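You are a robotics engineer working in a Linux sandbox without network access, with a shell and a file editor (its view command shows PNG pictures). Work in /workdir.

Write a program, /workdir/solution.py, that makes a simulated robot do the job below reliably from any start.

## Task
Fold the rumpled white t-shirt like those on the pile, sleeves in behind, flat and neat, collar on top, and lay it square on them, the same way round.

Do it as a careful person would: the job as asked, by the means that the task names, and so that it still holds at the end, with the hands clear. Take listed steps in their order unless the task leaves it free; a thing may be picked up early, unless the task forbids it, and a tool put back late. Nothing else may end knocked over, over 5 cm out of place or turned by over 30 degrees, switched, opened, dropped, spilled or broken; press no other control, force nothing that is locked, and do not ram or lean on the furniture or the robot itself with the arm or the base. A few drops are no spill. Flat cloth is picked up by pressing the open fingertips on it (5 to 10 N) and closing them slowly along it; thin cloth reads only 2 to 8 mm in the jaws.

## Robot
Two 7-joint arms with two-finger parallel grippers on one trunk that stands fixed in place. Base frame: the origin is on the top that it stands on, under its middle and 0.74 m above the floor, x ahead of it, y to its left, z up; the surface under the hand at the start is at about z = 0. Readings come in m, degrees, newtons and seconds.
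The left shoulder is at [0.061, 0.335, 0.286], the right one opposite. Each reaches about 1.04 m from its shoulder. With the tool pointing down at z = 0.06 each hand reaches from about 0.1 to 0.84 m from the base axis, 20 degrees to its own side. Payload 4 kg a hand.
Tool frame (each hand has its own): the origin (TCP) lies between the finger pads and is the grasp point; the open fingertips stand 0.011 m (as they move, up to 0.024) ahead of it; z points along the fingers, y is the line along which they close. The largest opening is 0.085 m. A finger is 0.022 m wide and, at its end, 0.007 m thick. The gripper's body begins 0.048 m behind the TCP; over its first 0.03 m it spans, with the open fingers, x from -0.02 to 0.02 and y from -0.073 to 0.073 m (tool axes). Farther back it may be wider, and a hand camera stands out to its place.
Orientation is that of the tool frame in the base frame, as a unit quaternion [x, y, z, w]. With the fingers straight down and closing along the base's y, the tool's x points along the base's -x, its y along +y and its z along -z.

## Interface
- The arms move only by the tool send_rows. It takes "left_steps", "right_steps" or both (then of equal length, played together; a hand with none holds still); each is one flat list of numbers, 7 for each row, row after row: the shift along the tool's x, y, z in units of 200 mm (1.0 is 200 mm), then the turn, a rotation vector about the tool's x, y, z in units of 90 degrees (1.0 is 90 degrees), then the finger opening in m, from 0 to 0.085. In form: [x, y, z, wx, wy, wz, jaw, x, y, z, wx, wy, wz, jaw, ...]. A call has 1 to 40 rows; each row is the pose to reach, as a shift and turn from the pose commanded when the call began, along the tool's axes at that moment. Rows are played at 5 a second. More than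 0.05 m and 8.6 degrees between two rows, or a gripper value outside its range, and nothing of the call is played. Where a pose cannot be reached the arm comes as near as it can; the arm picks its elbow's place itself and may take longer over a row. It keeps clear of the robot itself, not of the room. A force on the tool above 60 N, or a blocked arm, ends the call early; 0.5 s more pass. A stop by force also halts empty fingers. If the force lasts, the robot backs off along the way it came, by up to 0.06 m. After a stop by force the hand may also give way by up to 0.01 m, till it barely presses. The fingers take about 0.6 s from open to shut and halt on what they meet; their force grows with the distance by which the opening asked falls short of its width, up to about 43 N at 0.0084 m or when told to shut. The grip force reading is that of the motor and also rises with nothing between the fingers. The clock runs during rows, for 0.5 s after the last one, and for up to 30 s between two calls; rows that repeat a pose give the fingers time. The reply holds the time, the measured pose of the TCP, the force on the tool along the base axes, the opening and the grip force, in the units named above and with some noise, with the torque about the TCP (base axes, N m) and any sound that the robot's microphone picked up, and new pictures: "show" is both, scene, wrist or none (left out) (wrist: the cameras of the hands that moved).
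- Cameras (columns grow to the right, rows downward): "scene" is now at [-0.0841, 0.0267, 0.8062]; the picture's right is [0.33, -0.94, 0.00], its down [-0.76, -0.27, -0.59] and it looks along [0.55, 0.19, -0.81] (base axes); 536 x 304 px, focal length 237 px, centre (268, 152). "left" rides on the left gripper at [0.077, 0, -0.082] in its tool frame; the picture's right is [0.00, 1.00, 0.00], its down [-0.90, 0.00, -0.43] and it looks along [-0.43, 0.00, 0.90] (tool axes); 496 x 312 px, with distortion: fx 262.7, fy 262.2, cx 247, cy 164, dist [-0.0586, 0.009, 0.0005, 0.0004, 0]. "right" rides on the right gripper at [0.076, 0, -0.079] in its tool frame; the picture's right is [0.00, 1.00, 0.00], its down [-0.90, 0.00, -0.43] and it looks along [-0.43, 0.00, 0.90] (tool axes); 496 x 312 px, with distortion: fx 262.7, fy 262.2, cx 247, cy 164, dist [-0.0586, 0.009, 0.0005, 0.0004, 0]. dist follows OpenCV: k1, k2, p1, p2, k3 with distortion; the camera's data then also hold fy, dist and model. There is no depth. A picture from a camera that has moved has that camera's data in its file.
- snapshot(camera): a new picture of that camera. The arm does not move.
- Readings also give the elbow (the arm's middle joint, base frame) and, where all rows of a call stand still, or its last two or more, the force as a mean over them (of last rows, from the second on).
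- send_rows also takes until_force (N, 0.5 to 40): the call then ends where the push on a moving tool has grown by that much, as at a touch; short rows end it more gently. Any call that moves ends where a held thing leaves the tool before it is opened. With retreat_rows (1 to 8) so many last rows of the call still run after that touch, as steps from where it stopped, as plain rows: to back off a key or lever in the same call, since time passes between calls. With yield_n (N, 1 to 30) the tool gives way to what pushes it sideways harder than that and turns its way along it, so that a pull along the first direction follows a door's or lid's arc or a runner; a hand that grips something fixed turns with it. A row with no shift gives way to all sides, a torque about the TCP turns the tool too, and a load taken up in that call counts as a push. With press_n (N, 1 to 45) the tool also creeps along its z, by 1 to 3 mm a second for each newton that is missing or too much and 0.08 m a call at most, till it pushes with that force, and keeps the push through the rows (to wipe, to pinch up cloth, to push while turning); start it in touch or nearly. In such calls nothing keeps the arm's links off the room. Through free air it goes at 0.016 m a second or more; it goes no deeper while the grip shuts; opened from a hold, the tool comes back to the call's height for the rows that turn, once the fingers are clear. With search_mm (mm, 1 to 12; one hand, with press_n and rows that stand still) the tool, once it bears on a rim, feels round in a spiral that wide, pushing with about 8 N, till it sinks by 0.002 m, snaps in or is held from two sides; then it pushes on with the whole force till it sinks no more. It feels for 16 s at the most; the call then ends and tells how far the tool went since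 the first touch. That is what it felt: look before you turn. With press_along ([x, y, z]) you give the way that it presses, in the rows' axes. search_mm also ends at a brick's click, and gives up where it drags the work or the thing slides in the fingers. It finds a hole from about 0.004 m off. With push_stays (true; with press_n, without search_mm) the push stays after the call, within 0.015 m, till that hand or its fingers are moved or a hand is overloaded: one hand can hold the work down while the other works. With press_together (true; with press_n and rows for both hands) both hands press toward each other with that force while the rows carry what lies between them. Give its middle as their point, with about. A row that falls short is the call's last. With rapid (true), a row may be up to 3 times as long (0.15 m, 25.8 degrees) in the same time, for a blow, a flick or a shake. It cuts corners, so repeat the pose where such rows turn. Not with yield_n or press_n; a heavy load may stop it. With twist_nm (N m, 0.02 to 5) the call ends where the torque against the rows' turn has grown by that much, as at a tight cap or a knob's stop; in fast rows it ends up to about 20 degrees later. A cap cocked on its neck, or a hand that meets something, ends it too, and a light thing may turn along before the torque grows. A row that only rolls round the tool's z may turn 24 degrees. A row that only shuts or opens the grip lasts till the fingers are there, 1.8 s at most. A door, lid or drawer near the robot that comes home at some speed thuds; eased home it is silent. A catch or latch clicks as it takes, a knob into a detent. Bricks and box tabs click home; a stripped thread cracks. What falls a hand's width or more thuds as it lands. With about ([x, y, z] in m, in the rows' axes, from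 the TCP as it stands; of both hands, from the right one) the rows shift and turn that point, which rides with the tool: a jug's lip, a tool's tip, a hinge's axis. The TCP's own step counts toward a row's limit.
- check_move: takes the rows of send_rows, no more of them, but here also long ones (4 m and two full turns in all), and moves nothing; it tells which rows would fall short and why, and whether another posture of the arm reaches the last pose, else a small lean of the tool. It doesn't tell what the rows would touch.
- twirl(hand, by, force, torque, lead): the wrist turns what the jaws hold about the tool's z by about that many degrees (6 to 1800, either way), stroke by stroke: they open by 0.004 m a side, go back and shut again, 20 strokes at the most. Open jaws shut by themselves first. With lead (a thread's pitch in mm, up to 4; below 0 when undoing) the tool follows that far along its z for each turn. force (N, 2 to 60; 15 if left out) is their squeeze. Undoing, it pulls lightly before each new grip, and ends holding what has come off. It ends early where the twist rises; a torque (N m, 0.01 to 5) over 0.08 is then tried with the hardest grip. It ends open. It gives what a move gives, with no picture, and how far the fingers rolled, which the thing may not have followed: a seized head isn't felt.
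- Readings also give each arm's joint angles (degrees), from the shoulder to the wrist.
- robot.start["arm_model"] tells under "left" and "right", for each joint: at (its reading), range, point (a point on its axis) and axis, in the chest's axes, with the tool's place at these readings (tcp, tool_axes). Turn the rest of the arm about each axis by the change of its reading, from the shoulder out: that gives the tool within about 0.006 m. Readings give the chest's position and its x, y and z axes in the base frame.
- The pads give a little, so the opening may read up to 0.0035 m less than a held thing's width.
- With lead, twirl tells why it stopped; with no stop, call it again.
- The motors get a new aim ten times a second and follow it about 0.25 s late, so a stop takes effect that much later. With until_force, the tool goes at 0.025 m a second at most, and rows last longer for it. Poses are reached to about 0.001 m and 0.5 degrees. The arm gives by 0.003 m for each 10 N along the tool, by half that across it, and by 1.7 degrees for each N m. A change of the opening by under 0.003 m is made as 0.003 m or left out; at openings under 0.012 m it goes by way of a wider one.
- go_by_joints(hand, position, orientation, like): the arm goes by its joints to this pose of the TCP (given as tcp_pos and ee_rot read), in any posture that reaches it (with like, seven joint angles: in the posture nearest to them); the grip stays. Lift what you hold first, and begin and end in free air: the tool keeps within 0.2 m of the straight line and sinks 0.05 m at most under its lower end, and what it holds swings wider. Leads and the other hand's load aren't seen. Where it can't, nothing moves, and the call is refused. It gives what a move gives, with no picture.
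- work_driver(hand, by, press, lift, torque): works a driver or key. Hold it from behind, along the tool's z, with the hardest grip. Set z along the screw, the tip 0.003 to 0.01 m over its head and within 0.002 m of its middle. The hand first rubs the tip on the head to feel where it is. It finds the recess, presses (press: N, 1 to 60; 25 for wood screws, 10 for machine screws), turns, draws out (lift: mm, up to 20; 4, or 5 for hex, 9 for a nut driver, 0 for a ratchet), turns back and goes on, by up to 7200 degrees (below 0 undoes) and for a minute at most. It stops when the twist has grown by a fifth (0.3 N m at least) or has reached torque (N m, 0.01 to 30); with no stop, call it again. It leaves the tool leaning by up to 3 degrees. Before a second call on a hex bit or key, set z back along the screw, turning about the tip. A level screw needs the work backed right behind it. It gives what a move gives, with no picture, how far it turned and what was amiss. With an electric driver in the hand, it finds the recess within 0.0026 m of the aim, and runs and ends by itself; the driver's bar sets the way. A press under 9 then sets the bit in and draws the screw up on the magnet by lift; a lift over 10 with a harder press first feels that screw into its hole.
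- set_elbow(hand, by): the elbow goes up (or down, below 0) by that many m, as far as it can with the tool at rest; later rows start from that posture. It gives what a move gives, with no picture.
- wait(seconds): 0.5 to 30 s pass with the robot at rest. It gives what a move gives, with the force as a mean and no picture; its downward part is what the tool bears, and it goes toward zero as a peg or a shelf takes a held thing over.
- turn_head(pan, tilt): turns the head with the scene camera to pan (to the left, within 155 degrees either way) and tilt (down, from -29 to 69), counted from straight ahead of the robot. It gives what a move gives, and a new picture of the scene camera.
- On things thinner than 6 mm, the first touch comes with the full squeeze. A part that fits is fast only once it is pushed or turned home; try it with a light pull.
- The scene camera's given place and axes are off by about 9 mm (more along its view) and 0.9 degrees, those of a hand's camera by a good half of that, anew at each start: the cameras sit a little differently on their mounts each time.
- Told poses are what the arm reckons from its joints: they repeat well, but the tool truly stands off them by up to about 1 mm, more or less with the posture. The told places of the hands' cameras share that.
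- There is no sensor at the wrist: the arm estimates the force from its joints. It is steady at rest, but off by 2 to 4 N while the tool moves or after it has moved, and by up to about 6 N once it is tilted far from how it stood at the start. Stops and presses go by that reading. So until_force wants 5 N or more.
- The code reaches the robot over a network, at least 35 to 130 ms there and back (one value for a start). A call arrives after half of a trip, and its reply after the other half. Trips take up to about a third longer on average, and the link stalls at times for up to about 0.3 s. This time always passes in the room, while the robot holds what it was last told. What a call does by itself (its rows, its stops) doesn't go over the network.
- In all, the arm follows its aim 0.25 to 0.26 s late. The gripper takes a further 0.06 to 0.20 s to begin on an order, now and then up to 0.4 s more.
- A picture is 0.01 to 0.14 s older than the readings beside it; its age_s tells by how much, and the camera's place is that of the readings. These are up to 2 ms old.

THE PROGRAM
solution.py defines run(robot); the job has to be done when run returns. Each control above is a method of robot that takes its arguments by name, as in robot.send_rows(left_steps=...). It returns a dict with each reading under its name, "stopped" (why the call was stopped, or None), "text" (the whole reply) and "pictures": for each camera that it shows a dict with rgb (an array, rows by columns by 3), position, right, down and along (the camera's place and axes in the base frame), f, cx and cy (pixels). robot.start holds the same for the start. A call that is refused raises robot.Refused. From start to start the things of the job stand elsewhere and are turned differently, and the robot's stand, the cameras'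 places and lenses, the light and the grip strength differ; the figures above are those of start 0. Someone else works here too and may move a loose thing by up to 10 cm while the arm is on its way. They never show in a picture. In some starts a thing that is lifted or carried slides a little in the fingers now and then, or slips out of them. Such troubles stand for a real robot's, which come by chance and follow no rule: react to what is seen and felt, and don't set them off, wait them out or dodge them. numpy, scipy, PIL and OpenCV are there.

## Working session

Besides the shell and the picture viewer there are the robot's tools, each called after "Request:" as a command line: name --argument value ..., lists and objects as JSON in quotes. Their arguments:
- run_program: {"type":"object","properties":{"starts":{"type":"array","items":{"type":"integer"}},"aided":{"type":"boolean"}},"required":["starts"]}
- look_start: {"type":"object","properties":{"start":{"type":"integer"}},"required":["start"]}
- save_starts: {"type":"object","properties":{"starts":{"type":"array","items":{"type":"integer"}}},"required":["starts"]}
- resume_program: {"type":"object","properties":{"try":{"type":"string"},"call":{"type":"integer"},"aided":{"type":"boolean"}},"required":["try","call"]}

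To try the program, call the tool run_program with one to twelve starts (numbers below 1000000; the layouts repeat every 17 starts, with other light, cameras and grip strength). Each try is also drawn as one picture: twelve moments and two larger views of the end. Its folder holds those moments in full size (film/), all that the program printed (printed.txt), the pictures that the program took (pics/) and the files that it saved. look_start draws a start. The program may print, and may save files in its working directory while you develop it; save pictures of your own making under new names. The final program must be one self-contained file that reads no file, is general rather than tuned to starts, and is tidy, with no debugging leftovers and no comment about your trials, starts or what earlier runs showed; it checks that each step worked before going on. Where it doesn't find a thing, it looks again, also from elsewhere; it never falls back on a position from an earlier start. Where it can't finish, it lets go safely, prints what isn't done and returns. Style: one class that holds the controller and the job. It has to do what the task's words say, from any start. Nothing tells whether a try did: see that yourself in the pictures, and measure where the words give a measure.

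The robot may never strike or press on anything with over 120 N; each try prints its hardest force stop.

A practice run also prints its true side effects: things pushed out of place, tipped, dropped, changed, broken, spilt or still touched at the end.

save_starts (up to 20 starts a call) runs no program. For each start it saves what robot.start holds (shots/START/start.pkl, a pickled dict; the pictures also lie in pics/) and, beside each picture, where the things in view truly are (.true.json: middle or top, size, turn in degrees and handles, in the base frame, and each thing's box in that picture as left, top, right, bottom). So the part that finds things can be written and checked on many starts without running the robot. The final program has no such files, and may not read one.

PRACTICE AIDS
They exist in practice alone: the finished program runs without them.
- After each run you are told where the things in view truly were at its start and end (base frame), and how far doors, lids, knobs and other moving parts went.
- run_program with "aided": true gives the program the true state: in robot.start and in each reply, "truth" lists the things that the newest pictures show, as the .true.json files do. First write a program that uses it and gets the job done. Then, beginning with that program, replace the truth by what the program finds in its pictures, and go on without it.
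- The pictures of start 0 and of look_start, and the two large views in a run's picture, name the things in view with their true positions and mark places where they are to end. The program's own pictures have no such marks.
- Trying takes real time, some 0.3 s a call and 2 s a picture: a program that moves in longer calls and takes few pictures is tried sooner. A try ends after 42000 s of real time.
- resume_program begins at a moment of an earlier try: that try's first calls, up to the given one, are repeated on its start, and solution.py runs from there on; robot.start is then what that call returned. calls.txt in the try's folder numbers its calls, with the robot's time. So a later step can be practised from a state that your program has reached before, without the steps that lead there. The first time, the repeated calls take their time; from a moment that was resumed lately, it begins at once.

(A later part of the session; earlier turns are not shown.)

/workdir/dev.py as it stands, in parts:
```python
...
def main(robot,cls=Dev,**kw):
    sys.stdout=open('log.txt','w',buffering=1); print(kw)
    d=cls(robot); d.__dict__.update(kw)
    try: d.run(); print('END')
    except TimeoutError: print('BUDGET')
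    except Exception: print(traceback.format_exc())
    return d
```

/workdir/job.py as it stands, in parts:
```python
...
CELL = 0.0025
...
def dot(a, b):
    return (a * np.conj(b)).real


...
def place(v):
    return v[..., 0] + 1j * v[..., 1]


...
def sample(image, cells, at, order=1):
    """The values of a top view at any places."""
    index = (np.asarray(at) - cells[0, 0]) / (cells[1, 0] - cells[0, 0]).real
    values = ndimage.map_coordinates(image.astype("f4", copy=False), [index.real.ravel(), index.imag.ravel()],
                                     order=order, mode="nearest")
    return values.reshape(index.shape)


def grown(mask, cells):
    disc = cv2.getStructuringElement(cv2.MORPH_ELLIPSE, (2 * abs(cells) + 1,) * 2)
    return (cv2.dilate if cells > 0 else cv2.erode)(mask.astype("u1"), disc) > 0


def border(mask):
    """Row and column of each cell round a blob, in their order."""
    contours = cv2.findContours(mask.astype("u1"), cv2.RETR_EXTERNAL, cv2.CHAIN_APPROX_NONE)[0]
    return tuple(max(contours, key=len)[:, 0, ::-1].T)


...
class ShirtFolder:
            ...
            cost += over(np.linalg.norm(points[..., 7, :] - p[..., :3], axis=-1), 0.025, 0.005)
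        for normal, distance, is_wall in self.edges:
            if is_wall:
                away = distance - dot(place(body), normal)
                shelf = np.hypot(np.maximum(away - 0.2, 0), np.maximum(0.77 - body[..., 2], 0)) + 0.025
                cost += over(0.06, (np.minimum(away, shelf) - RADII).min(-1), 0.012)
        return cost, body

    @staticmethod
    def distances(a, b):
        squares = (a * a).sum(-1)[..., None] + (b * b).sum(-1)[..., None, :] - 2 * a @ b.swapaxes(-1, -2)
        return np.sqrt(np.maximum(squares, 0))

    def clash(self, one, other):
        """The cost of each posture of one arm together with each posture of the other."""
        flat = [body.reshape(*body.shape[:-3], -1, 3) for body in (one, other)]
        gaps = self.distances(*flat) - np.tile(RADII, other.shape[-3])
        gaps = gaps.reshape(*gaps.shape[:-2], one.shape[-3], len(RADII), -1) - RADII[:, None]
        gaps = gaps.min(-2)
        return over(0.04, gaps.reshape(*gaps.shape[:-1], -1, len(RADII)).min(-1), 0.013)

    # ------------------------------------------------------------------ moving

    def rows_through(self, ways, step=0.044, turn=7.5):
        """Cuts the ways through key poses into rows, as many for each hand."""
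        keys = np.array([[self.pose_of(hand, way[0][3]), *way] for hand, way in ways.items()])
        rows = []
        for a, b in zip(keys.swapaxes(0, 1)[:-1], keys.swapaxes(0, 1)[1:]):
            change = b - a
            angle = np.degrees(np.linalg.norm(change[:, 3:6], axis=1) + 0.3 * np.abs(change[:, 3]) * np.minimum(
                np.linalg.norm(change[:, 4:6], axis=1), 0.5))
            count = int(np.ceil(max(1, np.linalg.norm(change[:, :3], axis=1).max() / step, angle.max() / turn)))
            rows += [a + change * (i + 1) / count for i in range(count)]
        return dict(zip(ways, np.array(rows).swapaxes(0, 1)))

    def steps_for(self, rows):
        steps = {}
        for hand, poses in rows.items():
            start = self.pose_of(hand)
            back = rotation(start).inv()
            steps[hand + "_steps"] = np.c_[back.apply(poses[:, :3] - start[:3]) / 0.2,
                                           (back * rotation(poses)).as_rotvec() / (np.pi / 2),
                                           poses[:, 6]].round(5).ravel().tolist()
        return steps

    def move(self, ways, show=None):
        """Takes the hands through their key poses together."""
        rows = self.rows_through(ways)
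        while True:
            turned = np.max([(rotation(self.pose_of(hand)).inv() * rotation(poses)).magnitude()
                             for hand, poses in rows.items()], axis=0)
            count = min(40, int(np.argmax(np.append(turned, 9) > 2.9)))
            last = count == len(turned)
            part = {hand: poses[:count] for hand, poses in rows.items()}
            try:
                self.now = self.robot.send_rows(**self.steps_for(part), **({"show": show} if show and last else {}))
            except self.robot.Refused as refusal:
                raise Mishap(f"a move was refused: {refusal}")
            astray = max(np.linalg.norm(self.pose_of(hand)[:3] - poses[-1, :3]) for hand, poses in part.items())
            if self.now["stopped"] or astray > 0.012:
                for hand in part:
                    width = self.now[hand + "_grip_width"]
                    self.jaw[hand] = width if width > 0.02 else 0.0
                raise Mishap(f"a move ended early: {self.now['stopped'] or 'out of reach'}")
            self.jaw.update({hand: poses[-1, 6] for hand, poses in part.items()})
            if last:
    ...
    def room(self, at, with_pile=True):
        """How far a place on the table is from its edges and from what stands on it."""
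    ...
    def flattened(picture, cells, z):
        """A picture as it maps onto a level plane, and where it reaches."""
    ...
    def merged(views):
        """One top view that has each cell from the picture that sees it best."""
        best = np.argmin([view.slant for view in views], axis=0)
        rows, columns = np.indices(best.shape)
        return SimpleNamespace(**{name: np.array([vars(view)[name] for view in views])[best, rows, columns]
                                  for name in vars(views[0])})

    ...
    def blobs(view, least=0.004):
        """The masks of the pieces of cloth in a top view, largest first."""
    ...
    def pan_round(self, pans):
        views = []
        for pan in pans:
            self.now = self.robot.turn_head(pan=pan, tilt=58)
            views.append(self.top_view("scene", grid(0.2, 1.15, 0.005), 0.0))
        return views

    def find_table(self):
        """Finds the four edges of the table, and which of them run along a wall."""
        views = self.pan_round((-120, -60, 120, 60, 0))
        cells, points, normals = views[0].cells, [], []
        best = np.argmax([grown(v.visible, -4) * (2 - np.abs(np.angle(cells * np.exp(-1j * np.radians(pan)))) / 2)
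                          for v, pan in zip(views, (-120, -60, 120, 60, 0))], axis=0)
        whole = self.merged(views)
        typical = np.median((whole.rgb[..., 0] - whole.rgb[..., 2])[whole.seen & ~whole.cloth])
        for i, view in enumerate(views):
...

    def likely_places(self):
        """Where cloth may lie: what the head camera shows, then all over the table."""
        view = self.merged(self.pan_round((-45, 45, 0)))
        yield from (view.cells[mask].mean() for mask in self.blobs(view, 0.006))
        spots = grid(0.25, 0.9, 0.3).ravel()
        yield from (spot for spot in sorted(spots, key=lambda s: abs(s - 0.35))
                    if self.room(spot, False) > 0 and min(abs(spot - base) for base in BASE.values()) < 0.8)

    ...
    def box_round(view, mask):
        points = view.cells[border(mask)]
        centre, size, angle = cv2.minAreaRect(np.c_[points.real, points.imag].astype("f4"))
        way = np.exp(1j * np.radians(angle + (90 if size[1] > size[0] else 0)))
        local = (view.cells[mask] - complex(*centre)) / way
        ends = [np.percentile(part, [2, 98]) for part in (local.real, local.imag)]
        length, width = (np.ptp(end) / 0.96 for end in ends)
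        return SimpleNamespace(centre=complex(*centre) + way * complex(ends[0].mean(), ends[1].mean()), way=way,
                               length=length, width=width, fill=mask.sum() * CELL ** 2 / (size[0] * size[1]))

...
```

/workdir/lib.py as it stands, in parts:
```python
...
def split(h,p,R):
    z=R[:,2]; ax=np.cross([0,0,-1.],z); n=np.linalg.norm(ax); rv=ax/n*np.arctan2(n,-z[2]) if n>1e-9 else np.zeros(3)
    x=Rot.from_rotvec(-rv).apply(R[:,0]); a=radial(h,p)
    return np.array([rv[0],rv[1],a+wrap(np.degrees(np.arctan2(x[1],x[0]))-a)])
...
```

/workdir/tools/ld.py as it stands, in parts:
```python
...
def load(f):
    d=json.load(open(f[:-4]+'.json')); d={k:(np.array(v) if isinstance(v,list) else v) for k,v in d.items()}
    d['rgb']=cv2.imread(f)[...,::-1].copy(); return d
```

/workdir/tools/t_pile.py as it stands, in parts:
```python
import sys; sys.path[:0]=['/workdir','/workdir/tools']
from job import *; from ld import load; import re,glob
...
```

View /workdir/view/s.png

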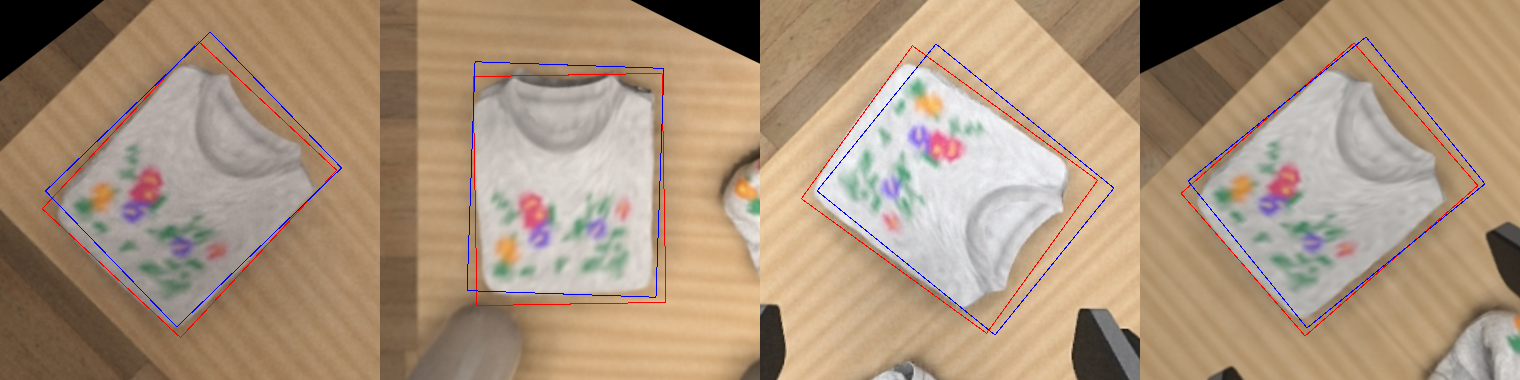

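View /workdir/view/s2.png

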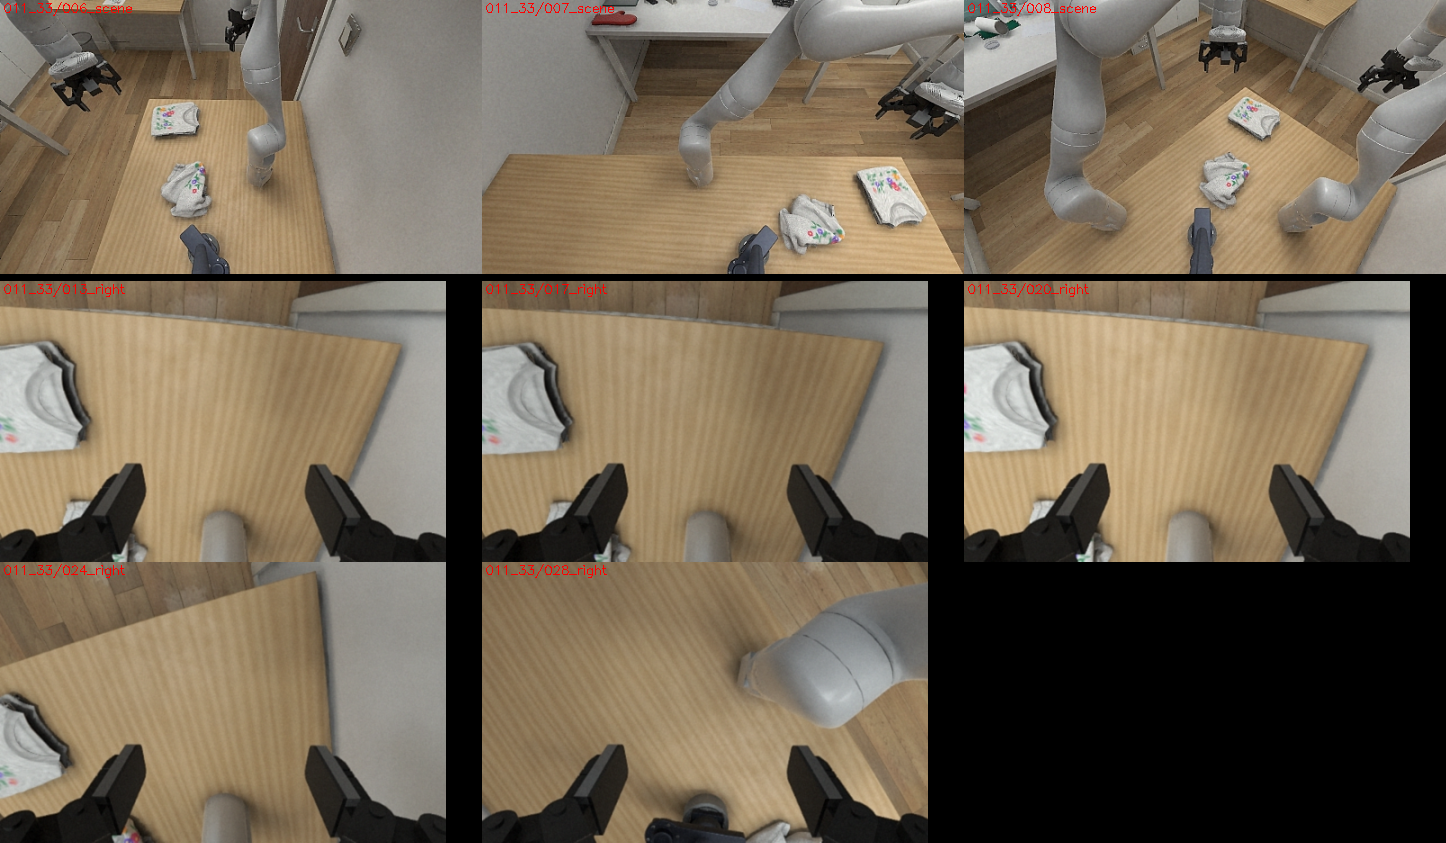

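```bash
cd /workdir && cat tools/t_table.py; grep -h '^edges' -m1 runs/01[013]_*/log.txt -H | cut -c6-120
```

```text
import sys,pickle,time; sys.path.insert(0,'/workdir')
from job import *
class R:
    def __init__(s,k):
        s.start,s.ps=pickle.load(open(f'runs/004_start{k}/survey.pkl','rb'))
    def turn_head(s,pan,tilt):
        i=np.argmin(np.abs(np.array([0,-70,-145,70,145])-pan*1.15)); d=dict(s.start); d['pictures']={'scene':s.ps[i]}; return d
if __name__=='__main__':
  T=[];E={}
  for k in [0,1,2,3,4,5,7,8,9,10,12,16]:
    t=time.time(); j=ShirtFolder(R(k)); t1=time.time(); j.find_table(); t2=time.time(); E[k]=j.edges
    print(k,[(round(np.degrees(np.angle(n))),round(d,3),bool(w)) for n,d,w in j.edges],round(t1-t,1),round(t2-t1,1))
    v=j.merged(j.pan_round((-120,-60,120,60,0))); im=(v.rgb*v.visible[...,None]).astype('u1')
    im[np.abs(j.room(v.cells))<0.004]=(255,0,0)
    for m in j.blobs(v,0.006): im[border(m)]=(0,0,255)
    T.append(cv2.resize(im[::-1,::-1],(400,400),interpolation=cv2.INTER_AREA))
  cv2.imwrite('view/s.png',np.vstack([np.hstack(T[i:i+4]) for i in range(0,12,4)])[...,::-1])
  pickle.dump(E,open('tools/edges.pkl','wb'))
010_start0/log.txt:edges [(46, 1.012, False), (136, 0.273, False), (-135, 0.747, True), (-44, 0.537, True)]
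010_start1/log.txt:edges [(46, 0.672, False), (136, 0.263, False), (-135, 1.022, True), (-44, 0.537, True)]
010_start10/log.txt:edges [(45, 0.372, False), (135, 1.062, True), (-135, 0.443, True), (-45, 0.712, False)]
010_start12/log.txt:edges [(44, 0.378, False), (134, 0.842, True), (-136, 0.438, True), (-45, 0.877, False)]
010_start16/log.txt:edges [(44, 0.357, False), (134, 1.067, True), (-136, 0.448, True), (-46, 0.698, False)]
010_start2/log.txt:edges [(45, 0.972, False), (135, 0.273, False), (-135, 0.807, True), (-45, 0.547, True)]
010_start3/log.txt:edges [(2, 0.707, True), (92, 0.398, False), (-179, 0.062, False), (-88, 0.707, False)]
010_start4/log.txt:edges [(45, 0.378, False), (135, 1.018, True), (-135, 0.422, True), (-45, 0.682, False)]
010_start5/log.txt:edges [(44, 0.357, False), (134, 0.828, True), (-136, 0.418, True), (-45, 0.877, False)]
010_start7/log.txt:edges [(44, 1.047, False), (134, 0.362, False), (-136, 0.703, True), (-46, 0.438, True)]
010_start8/log.txt:edges [(46, 0.372, False), (136, 0.958, True), (-135, 0.438, True), (-44, 0.807, False)]
010_start9/log.txt:edges [(44, 0.972, False), (134, 0.268, False), (-136, 0.737, True), (-45, 0.532, True)]
011_start17/log.txt:edges [(46, 1.018, False), (136, 0.273, False), (-135, 0.752, True), (-44, 0.542, True)]
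011_start20/log.txt:edges [(90, 1.018, True), (180, 0.688, False), (-90, 0.732, False), (0, 0.752, True)]
011_start21/log.txt:edges [(47, 0.372, False), (137, 1.057, True), (-133, 0.438, True), (-43, 0.717, False)]
011_start23/log.txt:edges [(45, 0.943, False), (135, 0.372, False), (-135, 0.802, True), (-45, 0.438, True)]
011_start24/log.txt:edges [(45, 1.037, False), (135, 0.367, False), (-135, 0.693, True), (-45, 0.432, True)]
011_start25/log.txt:edges [(47, 0.378, False), (137, 0.982, True), (-133, 0.443, True), (-43, 0.842, False)]
011_start27/log.txt:edges [(46, 0.372, False), (136, 1.047, True), (-135, 0.438, True), (-44, 0.698, False)]
011_start28/log.txt:edges [(44, 0.948, False), (134, 0.268, False), (-136, 0.797, True), (-45, 0.537, True)]
011_start30/log.txt:edges [(45, 1.012, False), (135, 0.328, False), (-135, 0.762, True), (-45, 0.497, True)]
011_start31/log.txt:edges [(46, 0.922, False), (136, 0.307, False), (-135, 0.772, True), (-44, 0.473, True)]
011_start32/log.txt:edges [(44, 1.018, False), (134, 0.318, False), (-136, 0.742, True), (-46, 0.487, True)]
011_start33/log.txt:edges [(46, 0.367, False), (136, 1.047, True), (-134, 0.438, True), (-44, 0.458, False)]
```

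```bash
cd /workdir && cat > tools/t_table.py <<'EOF'
import sys,pickle,time,glob; sys.path[:0]=['/workdir','/workdir/tools']
from job import *; from ld import load
class R:
    def __init__(s,d):
        k=int(d.split('start')[1]); s.start=pickle.load(open(f'shots/{k%17}/start.pkl','rb')); s.d=d
    def turn_head(s,pan,tilt):
        i=(-120,-60,120,60,0).index(pan); d=dict(s.start); d['pictures']={'scene':load(f'{s.d}/pics/00{i+1}_scene.png')}; return d
if __name__=='__main__':
  T=[];E={}
  for d in sys.argv[1:]:
    j=ShirtFolder(R(d)); t1=time.time(); j.find_table(); t2=time.time(); e=j.edges
    print(d,[(round(np.degrees(np.angle(n))),round(float(d),3),int(w)) for n,d,w in e],round(e[0][1]+e[2][1],3),round(e[1][1]+e[3][1],3),round(t2-t1,1))
    v=j.merged(j.pan_round((-120,-60,120,60,0))); im=(v.rgb*v.visible[...,None]).astype('u1')
    im[np.abs(j.room(v.cells))<0.004]=(255,0,0)
    for m in j.blobs(v,0.006): im[border(m)]=(0,0,255)
    T.append(cv2.resize(im[::-1,::-1],(400,400),interpolation=cv2.INTER_AREA))
  while len(T)%4: T.append(T[0]*0)
  cv2.imwrite('view/s.png',np.vstack([np.hstack(T[i:i+4]) for i in range(0,len(T),4)])[...,::-1])
EOF
python tools/t_table.py runs/010_start{3,0,4,7} runs/011_start{20,33,25,21}
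```

```text
runs/010_start3 [(2, 0.707, 1), (92, 0.398, 0), (-179, 0.062, 0), (-88, 0.707, 0)] 0.77 1.105 0.5
runs/010_start0 [(46, 1.012, 0), (136, 0.273, 0), (-135, 0.747, 1), (-44, 0.537, 1)] 1.76 0.81 0.4
runs/010_start4 [(45, 0.378, 0), (135, 1.018, 1), (-135, 0.422, 1), (-45, 0.682, 0)] 0.8 1.7 0.4
runs/010_start7 [(44, 1.047, 0), (134, 0.362, 0), (-136, 0.703, 1), (-46, 0.438, 1)] 1.75 0.8 0.4
runs/011_start20 [(90, 1.018, 1), (180, 0.688, 0), (-90, 0.727, 1), (0, 0.742, 1)] 1.745 1.43 0.3
runs/011_start33 [(46, 0.367, 0), (136, 1.047, 1), (-134, 0.438, 1), (-44, 0.688, 0)] 0.805 1.735 0.3
runs/011_start25 [(47, 0.378, 0), (137, 0.982, 1), (-133, 0.443, 1), (-43, 0.842, 0)] 0.82 1.825 0.3
runs/011_start21 [(47, 0.367, 0), (137, 1.057, 1), (-133, 0.438, 1), (-43, 0.717, 0)] 0.805 1.775 0.3
```

View /workdir/view/s.png

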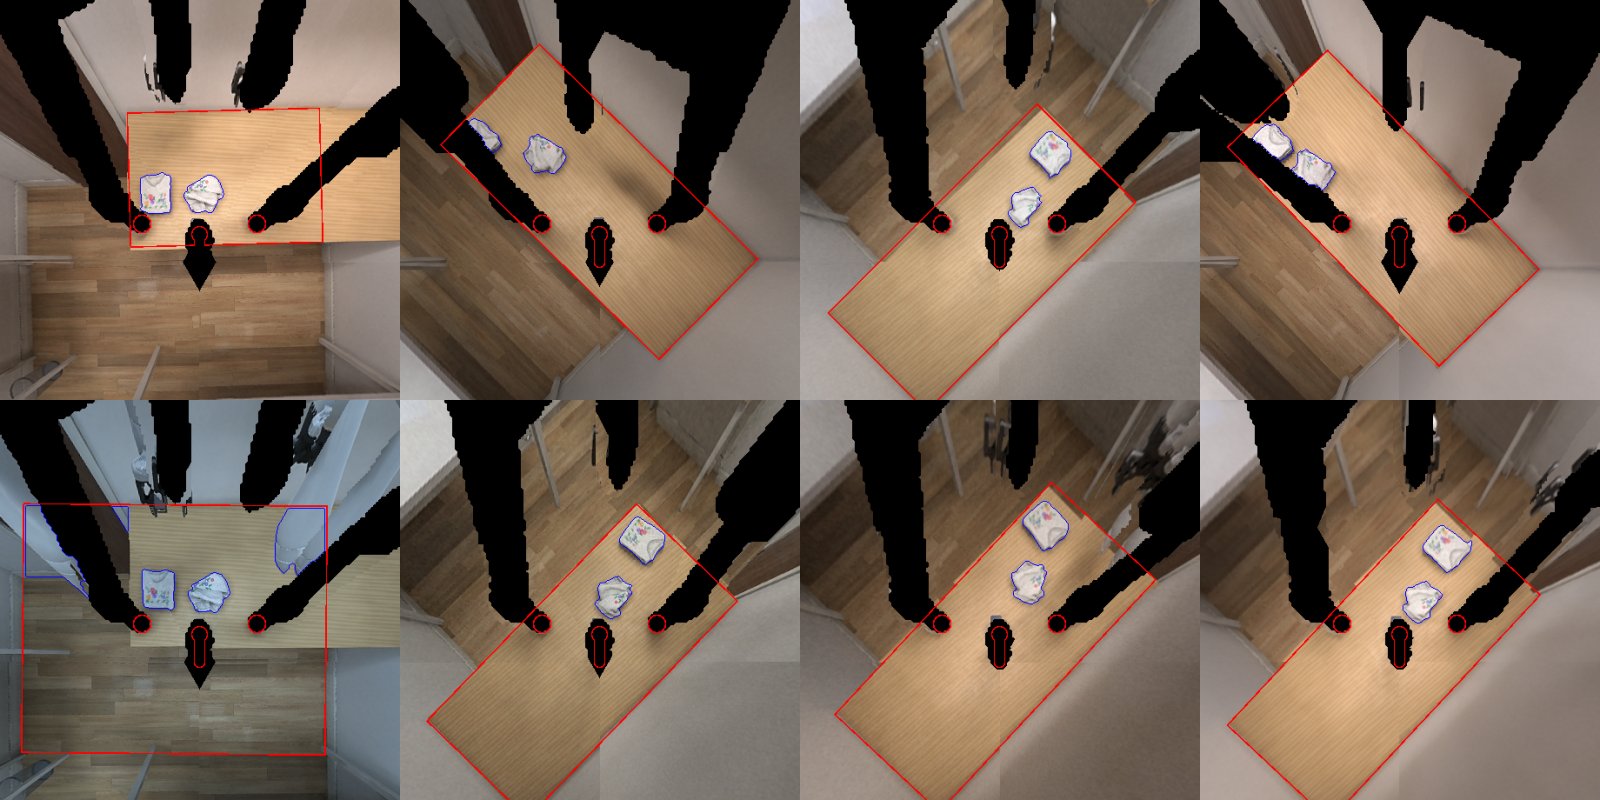

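```bash
cd /workdir && python - <<'EOF'
s=open('job.py').read()
a=s.index('    def find_table(self):'); b=s.index('    def likely_places')
s=s[:a]+'''    @staticmethod
    def warmth(rgb, bare):
        """About 1 on the table, less on the floor and near 0 on walls and cloth, whatever the light's colour."""
        colours = rgb[bare]
        red, _, blue = np.median(colours[colours[:, 0] >= np.median(colours[:, 0])], axis=0)
        return cv2.GaussianBlur(np.maximum(2.7 * rgb[..., 0] / red - 1.7 * rgb[..., 2] / blue, 0), (0, 0), 1)

    def find_table(self):
        """Finds the four edges of the table, and which of them run along a wall."""
        view = self.merged(self.pan_round((-120, -60, 120, 60, 0)))
        warmth = np.where(grown(view.visible, -2), self.warmth(view.rgb, view.seen & ~view.cloth), np.nan)
        outward, sideways = np.arange(0.03, 1.3, 0.005), np.arange(-1, 1, 0.02)

        def steps(way):
            profile = sample(warmth, view.cells, way * (outward[:, None] + 1j * sideways))
            inner, outer = profile[:-6], profile[6:]
            step = np.clip(np.log((inner + 0.2) / (outer + 0.2)), -0.1, 0.35) - 0.08
            return ndimage.gaussian_filter1d(np.nan_to_num(step * np.clip(4 * inner - 1.8, 0, 1)), 2, axis=0)

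        ways = max((np.exp(1j * np.radians(angle + np.arange(0, 360, 90))) for angle in range(90)),
                   key=lambda four: sum(steps(way).sum(1).max() for way in four))
        maps, distances = [steps(way) for way in ways], np.ones(4)
        for i in np.tile(np.argsort([-one.sum(1).max() for one in maps]), 2):
            score = maps[i][:, (sideways > -distances[i - 1]) & (sideways < distances[(i + 1) % 4])].sum(1)
            distances[i] = outward[3 + np.argmax(score / (1 + outward[3:-3]))] if score.max() > 0.8 else 1.2
        gaps = distances[:, None, None] - dot(view.cells, ways[:, None, None])
        for i in range(4):
            beyond = view.visible & (gaps[i] < -0.02) & (gaps[i] > -0.15) & (np.delete(gaps, i, 0).min(0) > 0)
            self.edges.append((ways[i], distances[i], not beyond.any() or (view.tint.real[beyond] < -0.15).mean() > 0.45))

    def refine_edges(self, picture, cells, seen):
        """Moves the table's edges to where a hand camera, which is the more exact, shows them."""
        rgb, bare = self.flattened(picture, cells, 0.0)[0], seen & (self.room(cells) > 0.03)
        if bare.sum() < 2000:
            return
        tint = rgb[..., 0] / (rgb[..., 2] + 1)
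        warmth = self.warmth(rgb, bare & (tint >= np.median(tint[bare])))
        seen = np.pad(seen[1:-1, 1:-1], 1)
        offsets, below = np.arange(-0.05, 0.05, 0.002), place(np.asarray(picture["position"]))
        for i, (normal, distance, is_wall) in enumerate(self.edges):
            lines = normal * (distance + offsets + 1j * (dot(below, 1j * normal) + np.arange(-0.4, 0.4, 0.01))[:, None])
            usable = ((sample(seen, cells, lines, 0) > 0).all(1) & (self.room(lines[:, 0]) > 0.03)
                      & (np.abs(lines[:, 0] - below) < 0.4))
            profile = sample(warmth, cells, lines[usable])
            drop = profile[:, :-6] - profile[:, 6:]
            found = offsets[3 + drop.argmax(1)][drop.max(1) > 0.22 * profile.max(1)]
            if len(found) >= max(20, usable.sum() / 2) and np.ptp(np.percentile(found, [25, 75])) < 0.01:
                self.edges[i] = normal, distance + np.median(found), is_wall

'''+s[b:]
open('job.py','w').write(s)
EOF
python tools/t_table.py runs/010_start{0,1,2,5,8,9,10,12,16} runs/011_start{17,23,24,27,28,30,31,32} | cut -c6-;  python tools/t_table.py runs/010_start{3,0,4,7} runs/011_start{20,33,25,21} | cut -c6-
```

```text
010_start0 [(46, 1.015, 0), (136, 0.27, 0), (-134, 0.745, 1), (-44, 0.535, 1)] 1.76 0.805 1.3
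010_start1 [(46, 0.685, 0), (136, 0.27, 0), (-134, 1.02, 1), (-44, 0.52, 1)] 1.705 0.79 0.8
010_start2 [(45, 0.97, 0), (135, 0.27, 0), (-135, 0.805, 1), (-45, 0.545, 1)] 1.775 0.815 1.0
010_start5 [(45, 0.355, 0), (135, 0.825, 1), (-135, 0.425, 1), (-45, 0.885, 0)] 0.78 1.71 1.0
010_start8 [(46, 0.375, 0), (136, 0.955, 1), (-134, 0.435, 1), (-44, 0.81, 0)] 0.81 1.765 1.0
010_start9 [(45, 0.975, 0), (135, 0.27, 0), (-135, 0.735, 1), (-45, 0.53, 1)] 1.71 0.8 1.0
010_start10 [(45, 0.38, 0), (135, 1.06, 1), (-135, 0.44, 1), (-45, 0.71, 0)] 0.82 1.77 0.7
010_start12 [(44, 0.365, 0), (134, 0.835, 1), (-136, 0.435, 1), (-46, 0.895, 0)] 0.8 1.73 0.7
010_start16 [(45, 0.38, 0), (135, 1.065, 1), (-135, 0.44, 1), (-45, 0.71, 0)] 0.82 1.775 0.7
011_start17 [(46, 1.02, 0), (136, 0.275, 0), (-134, 0.75, 1), (-44, 0.54, 1)] 1.77 0.815 0.7
011_start23 [(45, 0.945, 0), (135, 0.37, 0), (-135, 0.8, 1), (-45, 0.435, 1)] 1.745 0.805 0.8
011_start24 [(45, 1.04, 0), (135, 0.37, 0), (-135, 0.69, 1), (-45, 0.43, 1)] 1.73 0.8 0.7
011_start27 [(45, 0.37, 0), (135, 1.045, 1), (-135, 0.44, 1), (-45, 0.7, 0)] 0.81 1.745 0.7
011_start28 [(45, 0.945, 0), (135, 0.27, 0), (-135, 0.795, 1), (-45, 0.535, 1)] 1.74 0.805 1.0
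011_start30 [(45, 1.015, 0), (135, 0.325, 0), (-135, 0.76, 1), (-45, 0.5, 1)] 1.775 0.825 0.9
011_start31 [(46, 0.925, 0), (136, 0.315, 0), (-134, 0.77, 1), (-44, 0.465, 1)] 1.695 0.78 1.2
011_start32 [(45, 0.975, 0), (135, 0.315, 0), (-135, 0.745, 1), (-45, 0.49, 1)] 1.72 0.805 1.1
010_start3 [(2, 0.71, 1), (92, 0.395, 0), (-178, 0.07, 0), (-88, 1.2, 1)] 0.78 1.595 1.0
010_start0 [(46, 1.015, 0), (136, 0.27, 0), (-134, 0.745, 1), (-44, 0.535, 1)] 1.76 0.805 0.9
010_start4 [(44, 0.35, 0), (134, 1.015, 1), (-136, 0.43, 1), (-46, 0.685, 0)] 0.78 1.7 1.0
010_start7 [(44, 1.045, 0), (134, 0.37, 0), (-136, 0.7, 1), (-46, 0.44, 1)] 1.745 0.81 1.0
011_start20 [(0, 0.745, 1), (90, 0.4, 0), (180, 0.075, 0), (-90, 0.44, 1)] 0.82 0.84 1.0
011_start33 [(46, 0.37, 0), (136, 1.045, 1), (-134, 0.43, 1), (-44, 0.695, 0)] 0.8 1.74 1.0
011_start25 [(47, 0.385, 0), (137, 0.975, 1), (-133, 0.44, 1), (-43, 0.825, 0)] 0.825 1.8 1.0
011_start21 [(47, 0.375, 0), (137, 1.055, 1), (-133, 0.435, 1), (-43, 0.7, 0)] 0.81 1.755 1.0
```

```bash
cd /workdir && python - <<'EOF'
s=open('job.py').read()
s=s.replace("if score.max() > 0.8 else 1.2","if score.max() > 1.2 else 1.2")
s=s.replace('''np.percentile(part, [2, 98]) for part in (local.real, local.imag)]
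        length, width = (np.ptp(end) / 0.96 for end in ends)''','''np.percentile(part, [0.5, 99.5]) for part in (local.real, local.imag)]
        length, width = (np.ptp(end) + 2 * CELL for end in ends)''')
open('job.py','w').write(s)
EOF
cat > solution.py <<'EOF'
import sys,os
sys.path.insert(0,'/workdir')
def run(robot):
    import dev
    k=int(os.getcwd().split('start')[-1]); i=[34,35,36,37,43,45,47,49,39,42,46,38].index(k)
    dev.main(robot,real_budget=4500,CARRY_HEM=i%2==0,SWEEP=0.03*((i//2)%2),PACKET_BITE=(0.022,0.034)[(i//4+i//2)%2])
EOF
OMP_NUM_THREADS=1 python tools/mock.py 0 "[('D',1)]"
```

```text
costs [('draw', '0.1'), ('open', '0.1'), ('lay_', '0.5'), ('fold', '0.3'), ('fold', '0.7'), ('fold', '1.1'), ('stac', '0.7')]
== 0 D 1 cpu 19 sim 232 active 65 carries 7 max 6.1
```

Request:
run_program --starts '[34,35,36,37,43,45,47,49,39,42,46,38]' --aided true

```text
start 34: the program ran to its end; ended at 376 s after 124 calls; force stops 0; side effects: none; picture: runs/014_start34/film.png
truly, at the start (base frame, m): white printed t-shirt middle [0.438, 0.297, 0.024], its own corners (two of the hem, then the upper outer ends) [[0.456, 0.322, 0.001], [0.431, 0.317, 0.001], [0.415, 0.248, 0.001], [0.399, 0.37, 0.007]], the middle of its top edge [0.477, 0.251, 0.01], 23% lying open; folded t-shirt middle [0.504, 0.668, 0.031], turned -133.0 degrees; folded t-shirt middle [0.514, 0.664, 0.01], turned -136.0 degrees
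truly, at the end (base frame, m): white printed t-shirt middle [0.399, 0.095, 0.009], its own corners (two of the hem, then the upper outer ends) [[0.257, 0.269, 0.015], [0.38, 0.313, 0.021], [0.441, 0.036, 0.008], [0.405, 0.027, 0.013]], the middle of its top edge [0.459, -0.086, 0.002], 54% lying open

start 35: the program ran to its end; ended at 436 s after 142 calls; force stops 0; side effects: none; picture: runs/014_start35/film.png
truly, at the start (base frame, m): white printed t-shirt middle [0.186, 0.13, 0.024], its own corners (two of the hem, then the upper outer ends) [[0.21, 0.149, 0.001], [0.185, 0.151, 0.001], [0.151, 0.089, 0.001], [0.167, 0.21, 0.007]], the middle of its top edge [0.211, 0.075, 0.01], 23% lying open; folded t-shirt middle [0.323, 0.424, 0.031], turned -129.0 degrees; folded t-shirt middle [0.337, 0.421, 0.01], turned -132.0 degrees
truly, at the end (base frame, m): white printed t-shirt middle [0.468, 0.101, 0.014], its own corners (two of the hem, then the upper outer ends) [[0.464, 0.202, 0.014], [0.576, 0.08, 0.008], [0.474, 0.111, 0.005], [0.426, 0.153, 0.015]], the middle of its top edge [0.559, 0.159, 0.003], 27% lying open; folded t-shirt middle [0.323, 0.424, 0.031], turned -129.0 degrees; folded t-shirt middle [0.337, 0.421, 0.01], turned -132.0 degrees

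start 36: the program ran to its end; ended at 361 s after 118 calls; force stops 0; side effects: none; picture: runs/014_start36/film.png
truly, at the start (base frame, m): white printed t-shirt middle [0.378, 0.324, 0.024], its own corners (two of the hem, then the upper outer ends) [[0.394, 0.35, 0.001], [0.37, 0.343, 0.001], [0.361, 0.272, 0.001], [0.331, 0.391, 0.007]], the middle of its top edge [0.422, 0.282, 0.01], 23% lying open; folded t-shirt middle [0.475, 0.603, 0.031], turned -132.0 degrees; folded t-shirt middle [0.486, 0.599, 0.01], turned -135.0 degrees
truly, at the end (base frame, m): white printed t-shirt middle [0.39, 0.041, 0.008], its own corners (two of the hem, then the upper outer ends) [[0.478, 0.247, 0.017], [0.509, 0.205, 0.018], [0.332, -0.001, 0.005], [0.34, -0.031, 0.017]], the middle of its top edge [0.277, -0.12, 0.002], 50% lying open; folded t-shirt middle [0.475, 0.603, 0.031], turned -132.0 degrees; folded t-shirt middle [0.486, 0.599, 0.01], turned -135.0 degrees

start 37: the program ran to its end; ended at 436 s after 134 calls; force stops 0; side effects: none; picture: runs/014_start37/film.png
truly, at the start (base frame, m): white printed t-shirt middle [0.239, -0.055, 0.024], its own corners (two of the hem, then the upper outer ends) [[0.227, -0.027, 0.001], [0.218, -0.051, 0.001], [0.269, -0.101, 0.001], [0.156, -0.052, 0.007]], the middle of its top edge [0.299, -0.046, 0.01], 23% lying open; folded t-shirt middle [0.247, 0.23, 0.031], turned -89.0 degrees; folded t-shirt middle [0.257, 0.233, 0.01], turned -92.0 degrees
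truly, at the end (base frame, m): white printed t-shirt middle [0.367, 0.057, 0.012], its own corners (two of the hem, then the upper outer ends) [[0.472, 0.081, 0.002], [0.626, 0.128, 0.007], [0.332, -0.07, 0.001], [0.142, 0.045, 0.003]], the middle of its top edge [0.266, -0.049, 0.019], 51% lying open; folded t-shirt middle [0.247, 0.23, 0.031], turned -89.0 degrees; folded t-shirt middle [0.257, 0.233, 0.01], turned -92.0 degrees

start 43: the program ran to its end; ended at 411 s after 131 calls; force stops 0; side effects: kid tee is still touched; picture: runs/014_start43/film.png
truly, at the start (base frame, m): white printed t-shirt middle [0.447, 0.306, 0.024], its own corners (two of the hem, then the upper outer ends) [[0.46, 0.334, 0.001], [0.436, 0.324, 0.001], [0.433, 0.253, 0.001], [0.394, 0.37, 0.007]], the middle of its top edge [0.493, 0.268, 0.01], 24% lying open; folded t-shirt middle [0.589, 0.556, 0.031], turned -129.0 degrees; folded t-shirt middle [0.604, 0.553, 0.01], turned -131.0 degrees
truly, at the end (base frame, m): white printed t-shirt middle [0.291, 0.007, 0.014], its own corners (two of the hem, then the upper outer ends) [[0.214, -0.04, 0.029], [0.285, -0.097, 0.026], [0.269, 0.008, 0.014], [0.229, 0.064, 0.024]], the middle of its top edge [0.236, -0.072, 0.002], 25% lying open

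start 45: the program ran to its end; ended at 403 s after 127 calls; force stops 0; side effects: none; picture: runs/014_start45/film.png
truly, at the start (base frame, m): white printed t-shirt middle [0.368, 0.28, 0.024], its own corners (two of the hem, then the upper outer ends) [[0.38, 0.308, 0.001], [0.358, 0.297, 0.001], [0.357, 0.227, 0.001], [0.314, 0.341, 0.007]], the middle of its top edge [0.417, 0.243, 0.01], 23% lying open; folded t-shirt middle [0.595, 0.502, 0.031], turned -136.0 degrees; folded t-shirt middle [0.604, 0.496, 0.01], turned -138.0 degrees
truly, at the end (base frame, m): white printed t-shirt middle [0.325, 0.111, 0.018], its own corners (two of the hem, then the upper outer ends) [[0.352, 0.265, 0.002], [0.415, 0.284, 0.002], [0.279, -0.029, 0.019], [0.244, 0.0, 0.001]], the middle of its top edge [0.306, -0.032, 0.003], 37% lying open; folded t-shirt middle [0.595, 0.502, 0.031], turned -136.0 degrees; folded t-shirt middle [0.604, 0.496, 0.01], turned -138.0 degrees

start 47: the program ran to its end; ended at 399 s after 119 calls; force stops 0; side effects: none; picture: runs/014_start47/film.png
truly, at the start (base frame, m): white printed t-shirt middle [0.378, 0.344, 0.024], its own corners (two of the hem, then the upper outer ends) [[0.395, 0.37, 0.001], [0.371, 0.364, 0.001], [0.358, 0.294, 0.001], [0.335, 0.415, 0.007]], the middle of its top edge [0.42, 0.3, 0.01], 23% lying open; folded t-shirt middle [0.493, 0.684, 0.031], turned -134.0 degrees; folded t-shirt middle [0.502, 0.679, 0.01], turned -137.0 degrees
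truly, at the end (base frame, m): white printed t-shirt middle [0.364, 0.094, 0.008], its own corners (two of the hem, then the upper outer ends) [[0.245, 0.28, 0.031], [0.374, 0.27, 0.002], [0.45, 0.054, 0.031], [0.414, 0.021, 0.015]], the middle of its top edge [0.436, -0.087, 0.002], 54% lying open

start 49: the program ran to its end; ended at 467 s after 138 calls; force stops 0; side effects: none; picture: runs/014_start49/film.png
truly, at the start (base frame, m): white printed t-shirt middle [0.411, 0.346, 0.024], its own corners (two of the hem, then the upper outer ends) [[0.415, 0.377, 0.001], [0.396, 0.36, 0.001], [0.415, 0.292, 0.001], [0.342, 0.391, 0.007]], the middle of its top edge [0.468, 0.325, 0.01], 23% lying open; folded t-shirt middle [0.447, 0.679, 0.031], turned -128.0 degrees; folded t-shirt middle [0.462, 0.677, 0.01], turned -130.0 degrees
truly, at the end (base frame, m): white printed t-shirt middle [0.365, 0.097, 0.005], its own corners (two of the hem, then the upper outer ends) [[0.515, 0.292, 0.002], [0.616, 0.045, 0.004], [0.385, -0.12, 0.004], [0.205, 0.215, 0.001]], the middle of its top edge [0.191, 0.02, 0.003], 90% lying open; folded t-shirt middle [0.447, 0.679, 0.031], turned -128.0 degrees; folded t-shirt middle [0.462, 0.677, 0.01], turned -130.0 degrees

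start 39: the program ran to its end; ended at 524 s after 184 calls; force stops 0; side effects: kid tee is still touched; picture: runs/014_start39/film.png
truly, at the start (base frame, m): white printed t-shirt middle [0.338, -0.287, 0.024], its own corners (two of the hem, then the upper outer ends) [[0.366, -0.3, 0.001], [0.356, -0.277, 0.001], [0.285, -0.274, 0.001], [0.402, -0.235, 0.007]], the middle of its top edge [0.3, -0.334, 0.01], 23% lying open; folded t-shirt middle [0.649, -0.372, 0.031], turned 128.0 degrees; folded t-shirt middle [0.64, -0.377, 0.01], turned 126.0 degrees
truly, at the end (base frame, m): white printed t-shirt middle [0.262, 0.051, 0.015], its own corners (two of the hem, then the upper outer ends) [[0.31, -0.017, 0.018], [0.29, 0.036, 0.002], [0.393, -0.109, 0.01], [0.038, 0.161, 0.004]], the middle of its top edge [0.218, 0.034, 0.002], 36% lying open; folded t-shirt middle [0.655, -0.373, 0.031], turned 128.0 degrees; folded t-shirt middle [0.643, -0.377, 0.01], turned 125.0 degrees

start 42: the program ran to its end; ended at 507 s after 208 calls; force stops 0; side effects: none; picture: runs/014_start42/film.png
truly, at the start (base frame, m): white printed t-shirt middle [0.269, -0.186, 0.024], its own corners (two of the hem, then the upper outer ends) [[0.297, -0.199, 0.001], [0.287, -0.176, 0.001], [0.216, -0.174, 0.001], [0.332, -0.133, 0.007]], the middle of its top edge [0.232, -0.234, 0.01], 23% lying open; folded t-shirt middle [0.58, -0.279, 0.031], turned 131.0 degrees
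truly, at the end (base frame, m): white printed t-shirt middle [0.273, -0.106, 0.008], its own corners (two of the hem, then the upper outer ends) [[0.2, 0.127, 0.004], [0.449, -0.016, 0.004], [0.36, -0.318, 0.001], [0.056, -0.062, 0.002]], the middle of its top edge [0.314, -0.089, 0.006], 61% lying open; folded t-shirt middle [0.58, -0.279, 0.031], turned 131.0 degrees; folded t-shirt middle [0.572, -0.285, 0.01], turned 128.0 degrees

start 46: the program ran to its end; ended at 411 s after 132 calls; force stops 0; side effects: none; picture: runs/014_start46/film.png
truly, at the start (base frame, m): white printed t-shirt middle [0.334, -0.287, 0.024], its own corners (two of the hem, then the upper outer ends) [[0.357, -0.306, 0.001], [0.354, -0.281, 0.001], [0.286, -0.26, 0.001], [0.409, -0.252, 0.007]], the middle of its top edge [0.284, -0.322, 0.01], 23% lying open; folded t-shirt middle [0.647, -0.345, 0.031], turned 144.0 degrees; folded t-shirt middle [0.647, -0.361, 0.01], turned 141.0 degrees
truly, at the end (base frame, m): white printed t-shirt middle [0.11, 0.069, 0.018], its own corners (two of the hem, then the upper outer ends) [[0.26, 0.011, 0.009], [0.191, 0.104, 0.002], [0.125, 0.14, 0.022], [0.177, -0.079, 0.001]], the middle of its top edge [0.129, 0.092, 0.005], 30% lying open

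start 38: the program ran to its end; ended at 393 s after 132 calls; force stops 0; side effects: none; picture: runs/014_start38/film.png
truly, at the start (base frame, m): white printed t-shirt middle [0.169, -0.139, 0.024], its own corners (two of the hem, then the upper outer ends) [[0.191, -0.161, 0.001], [0.19, -0.136, 0.001], [0.124, -0.11, 0.001], [0.246, -0.11, 0.007]], the middle of its top edge [0.118, -0.171, 0.01], 23% lying open; folded t-shirt middle [0.466, -0.284, 0.031], turned 139.0 degrees; folded t-shirt middle [0.462, -0.297, 0.01], turned 137.0 degrees
truly, at the end (base frame, m): white printed t-shirt middle [0.223, 0.004, 0.005], its own corners (two of the hem, then the upper outer ends) [[0.276, -0.182, 0.013], [0.053, -0.11, 0.023], [0.111, 0.176, 0.019], [0.426, 0.057, 0.025]], the middle of its top edge [0.282, 0.19, 0.002], 83% lying open; folded t-shirt middle [0.466, -0.284, 0.031], turned 139.0 degrees; folded t-shirt middle [0.462, -0.297, 0.01], turned 137.0 degrees
```

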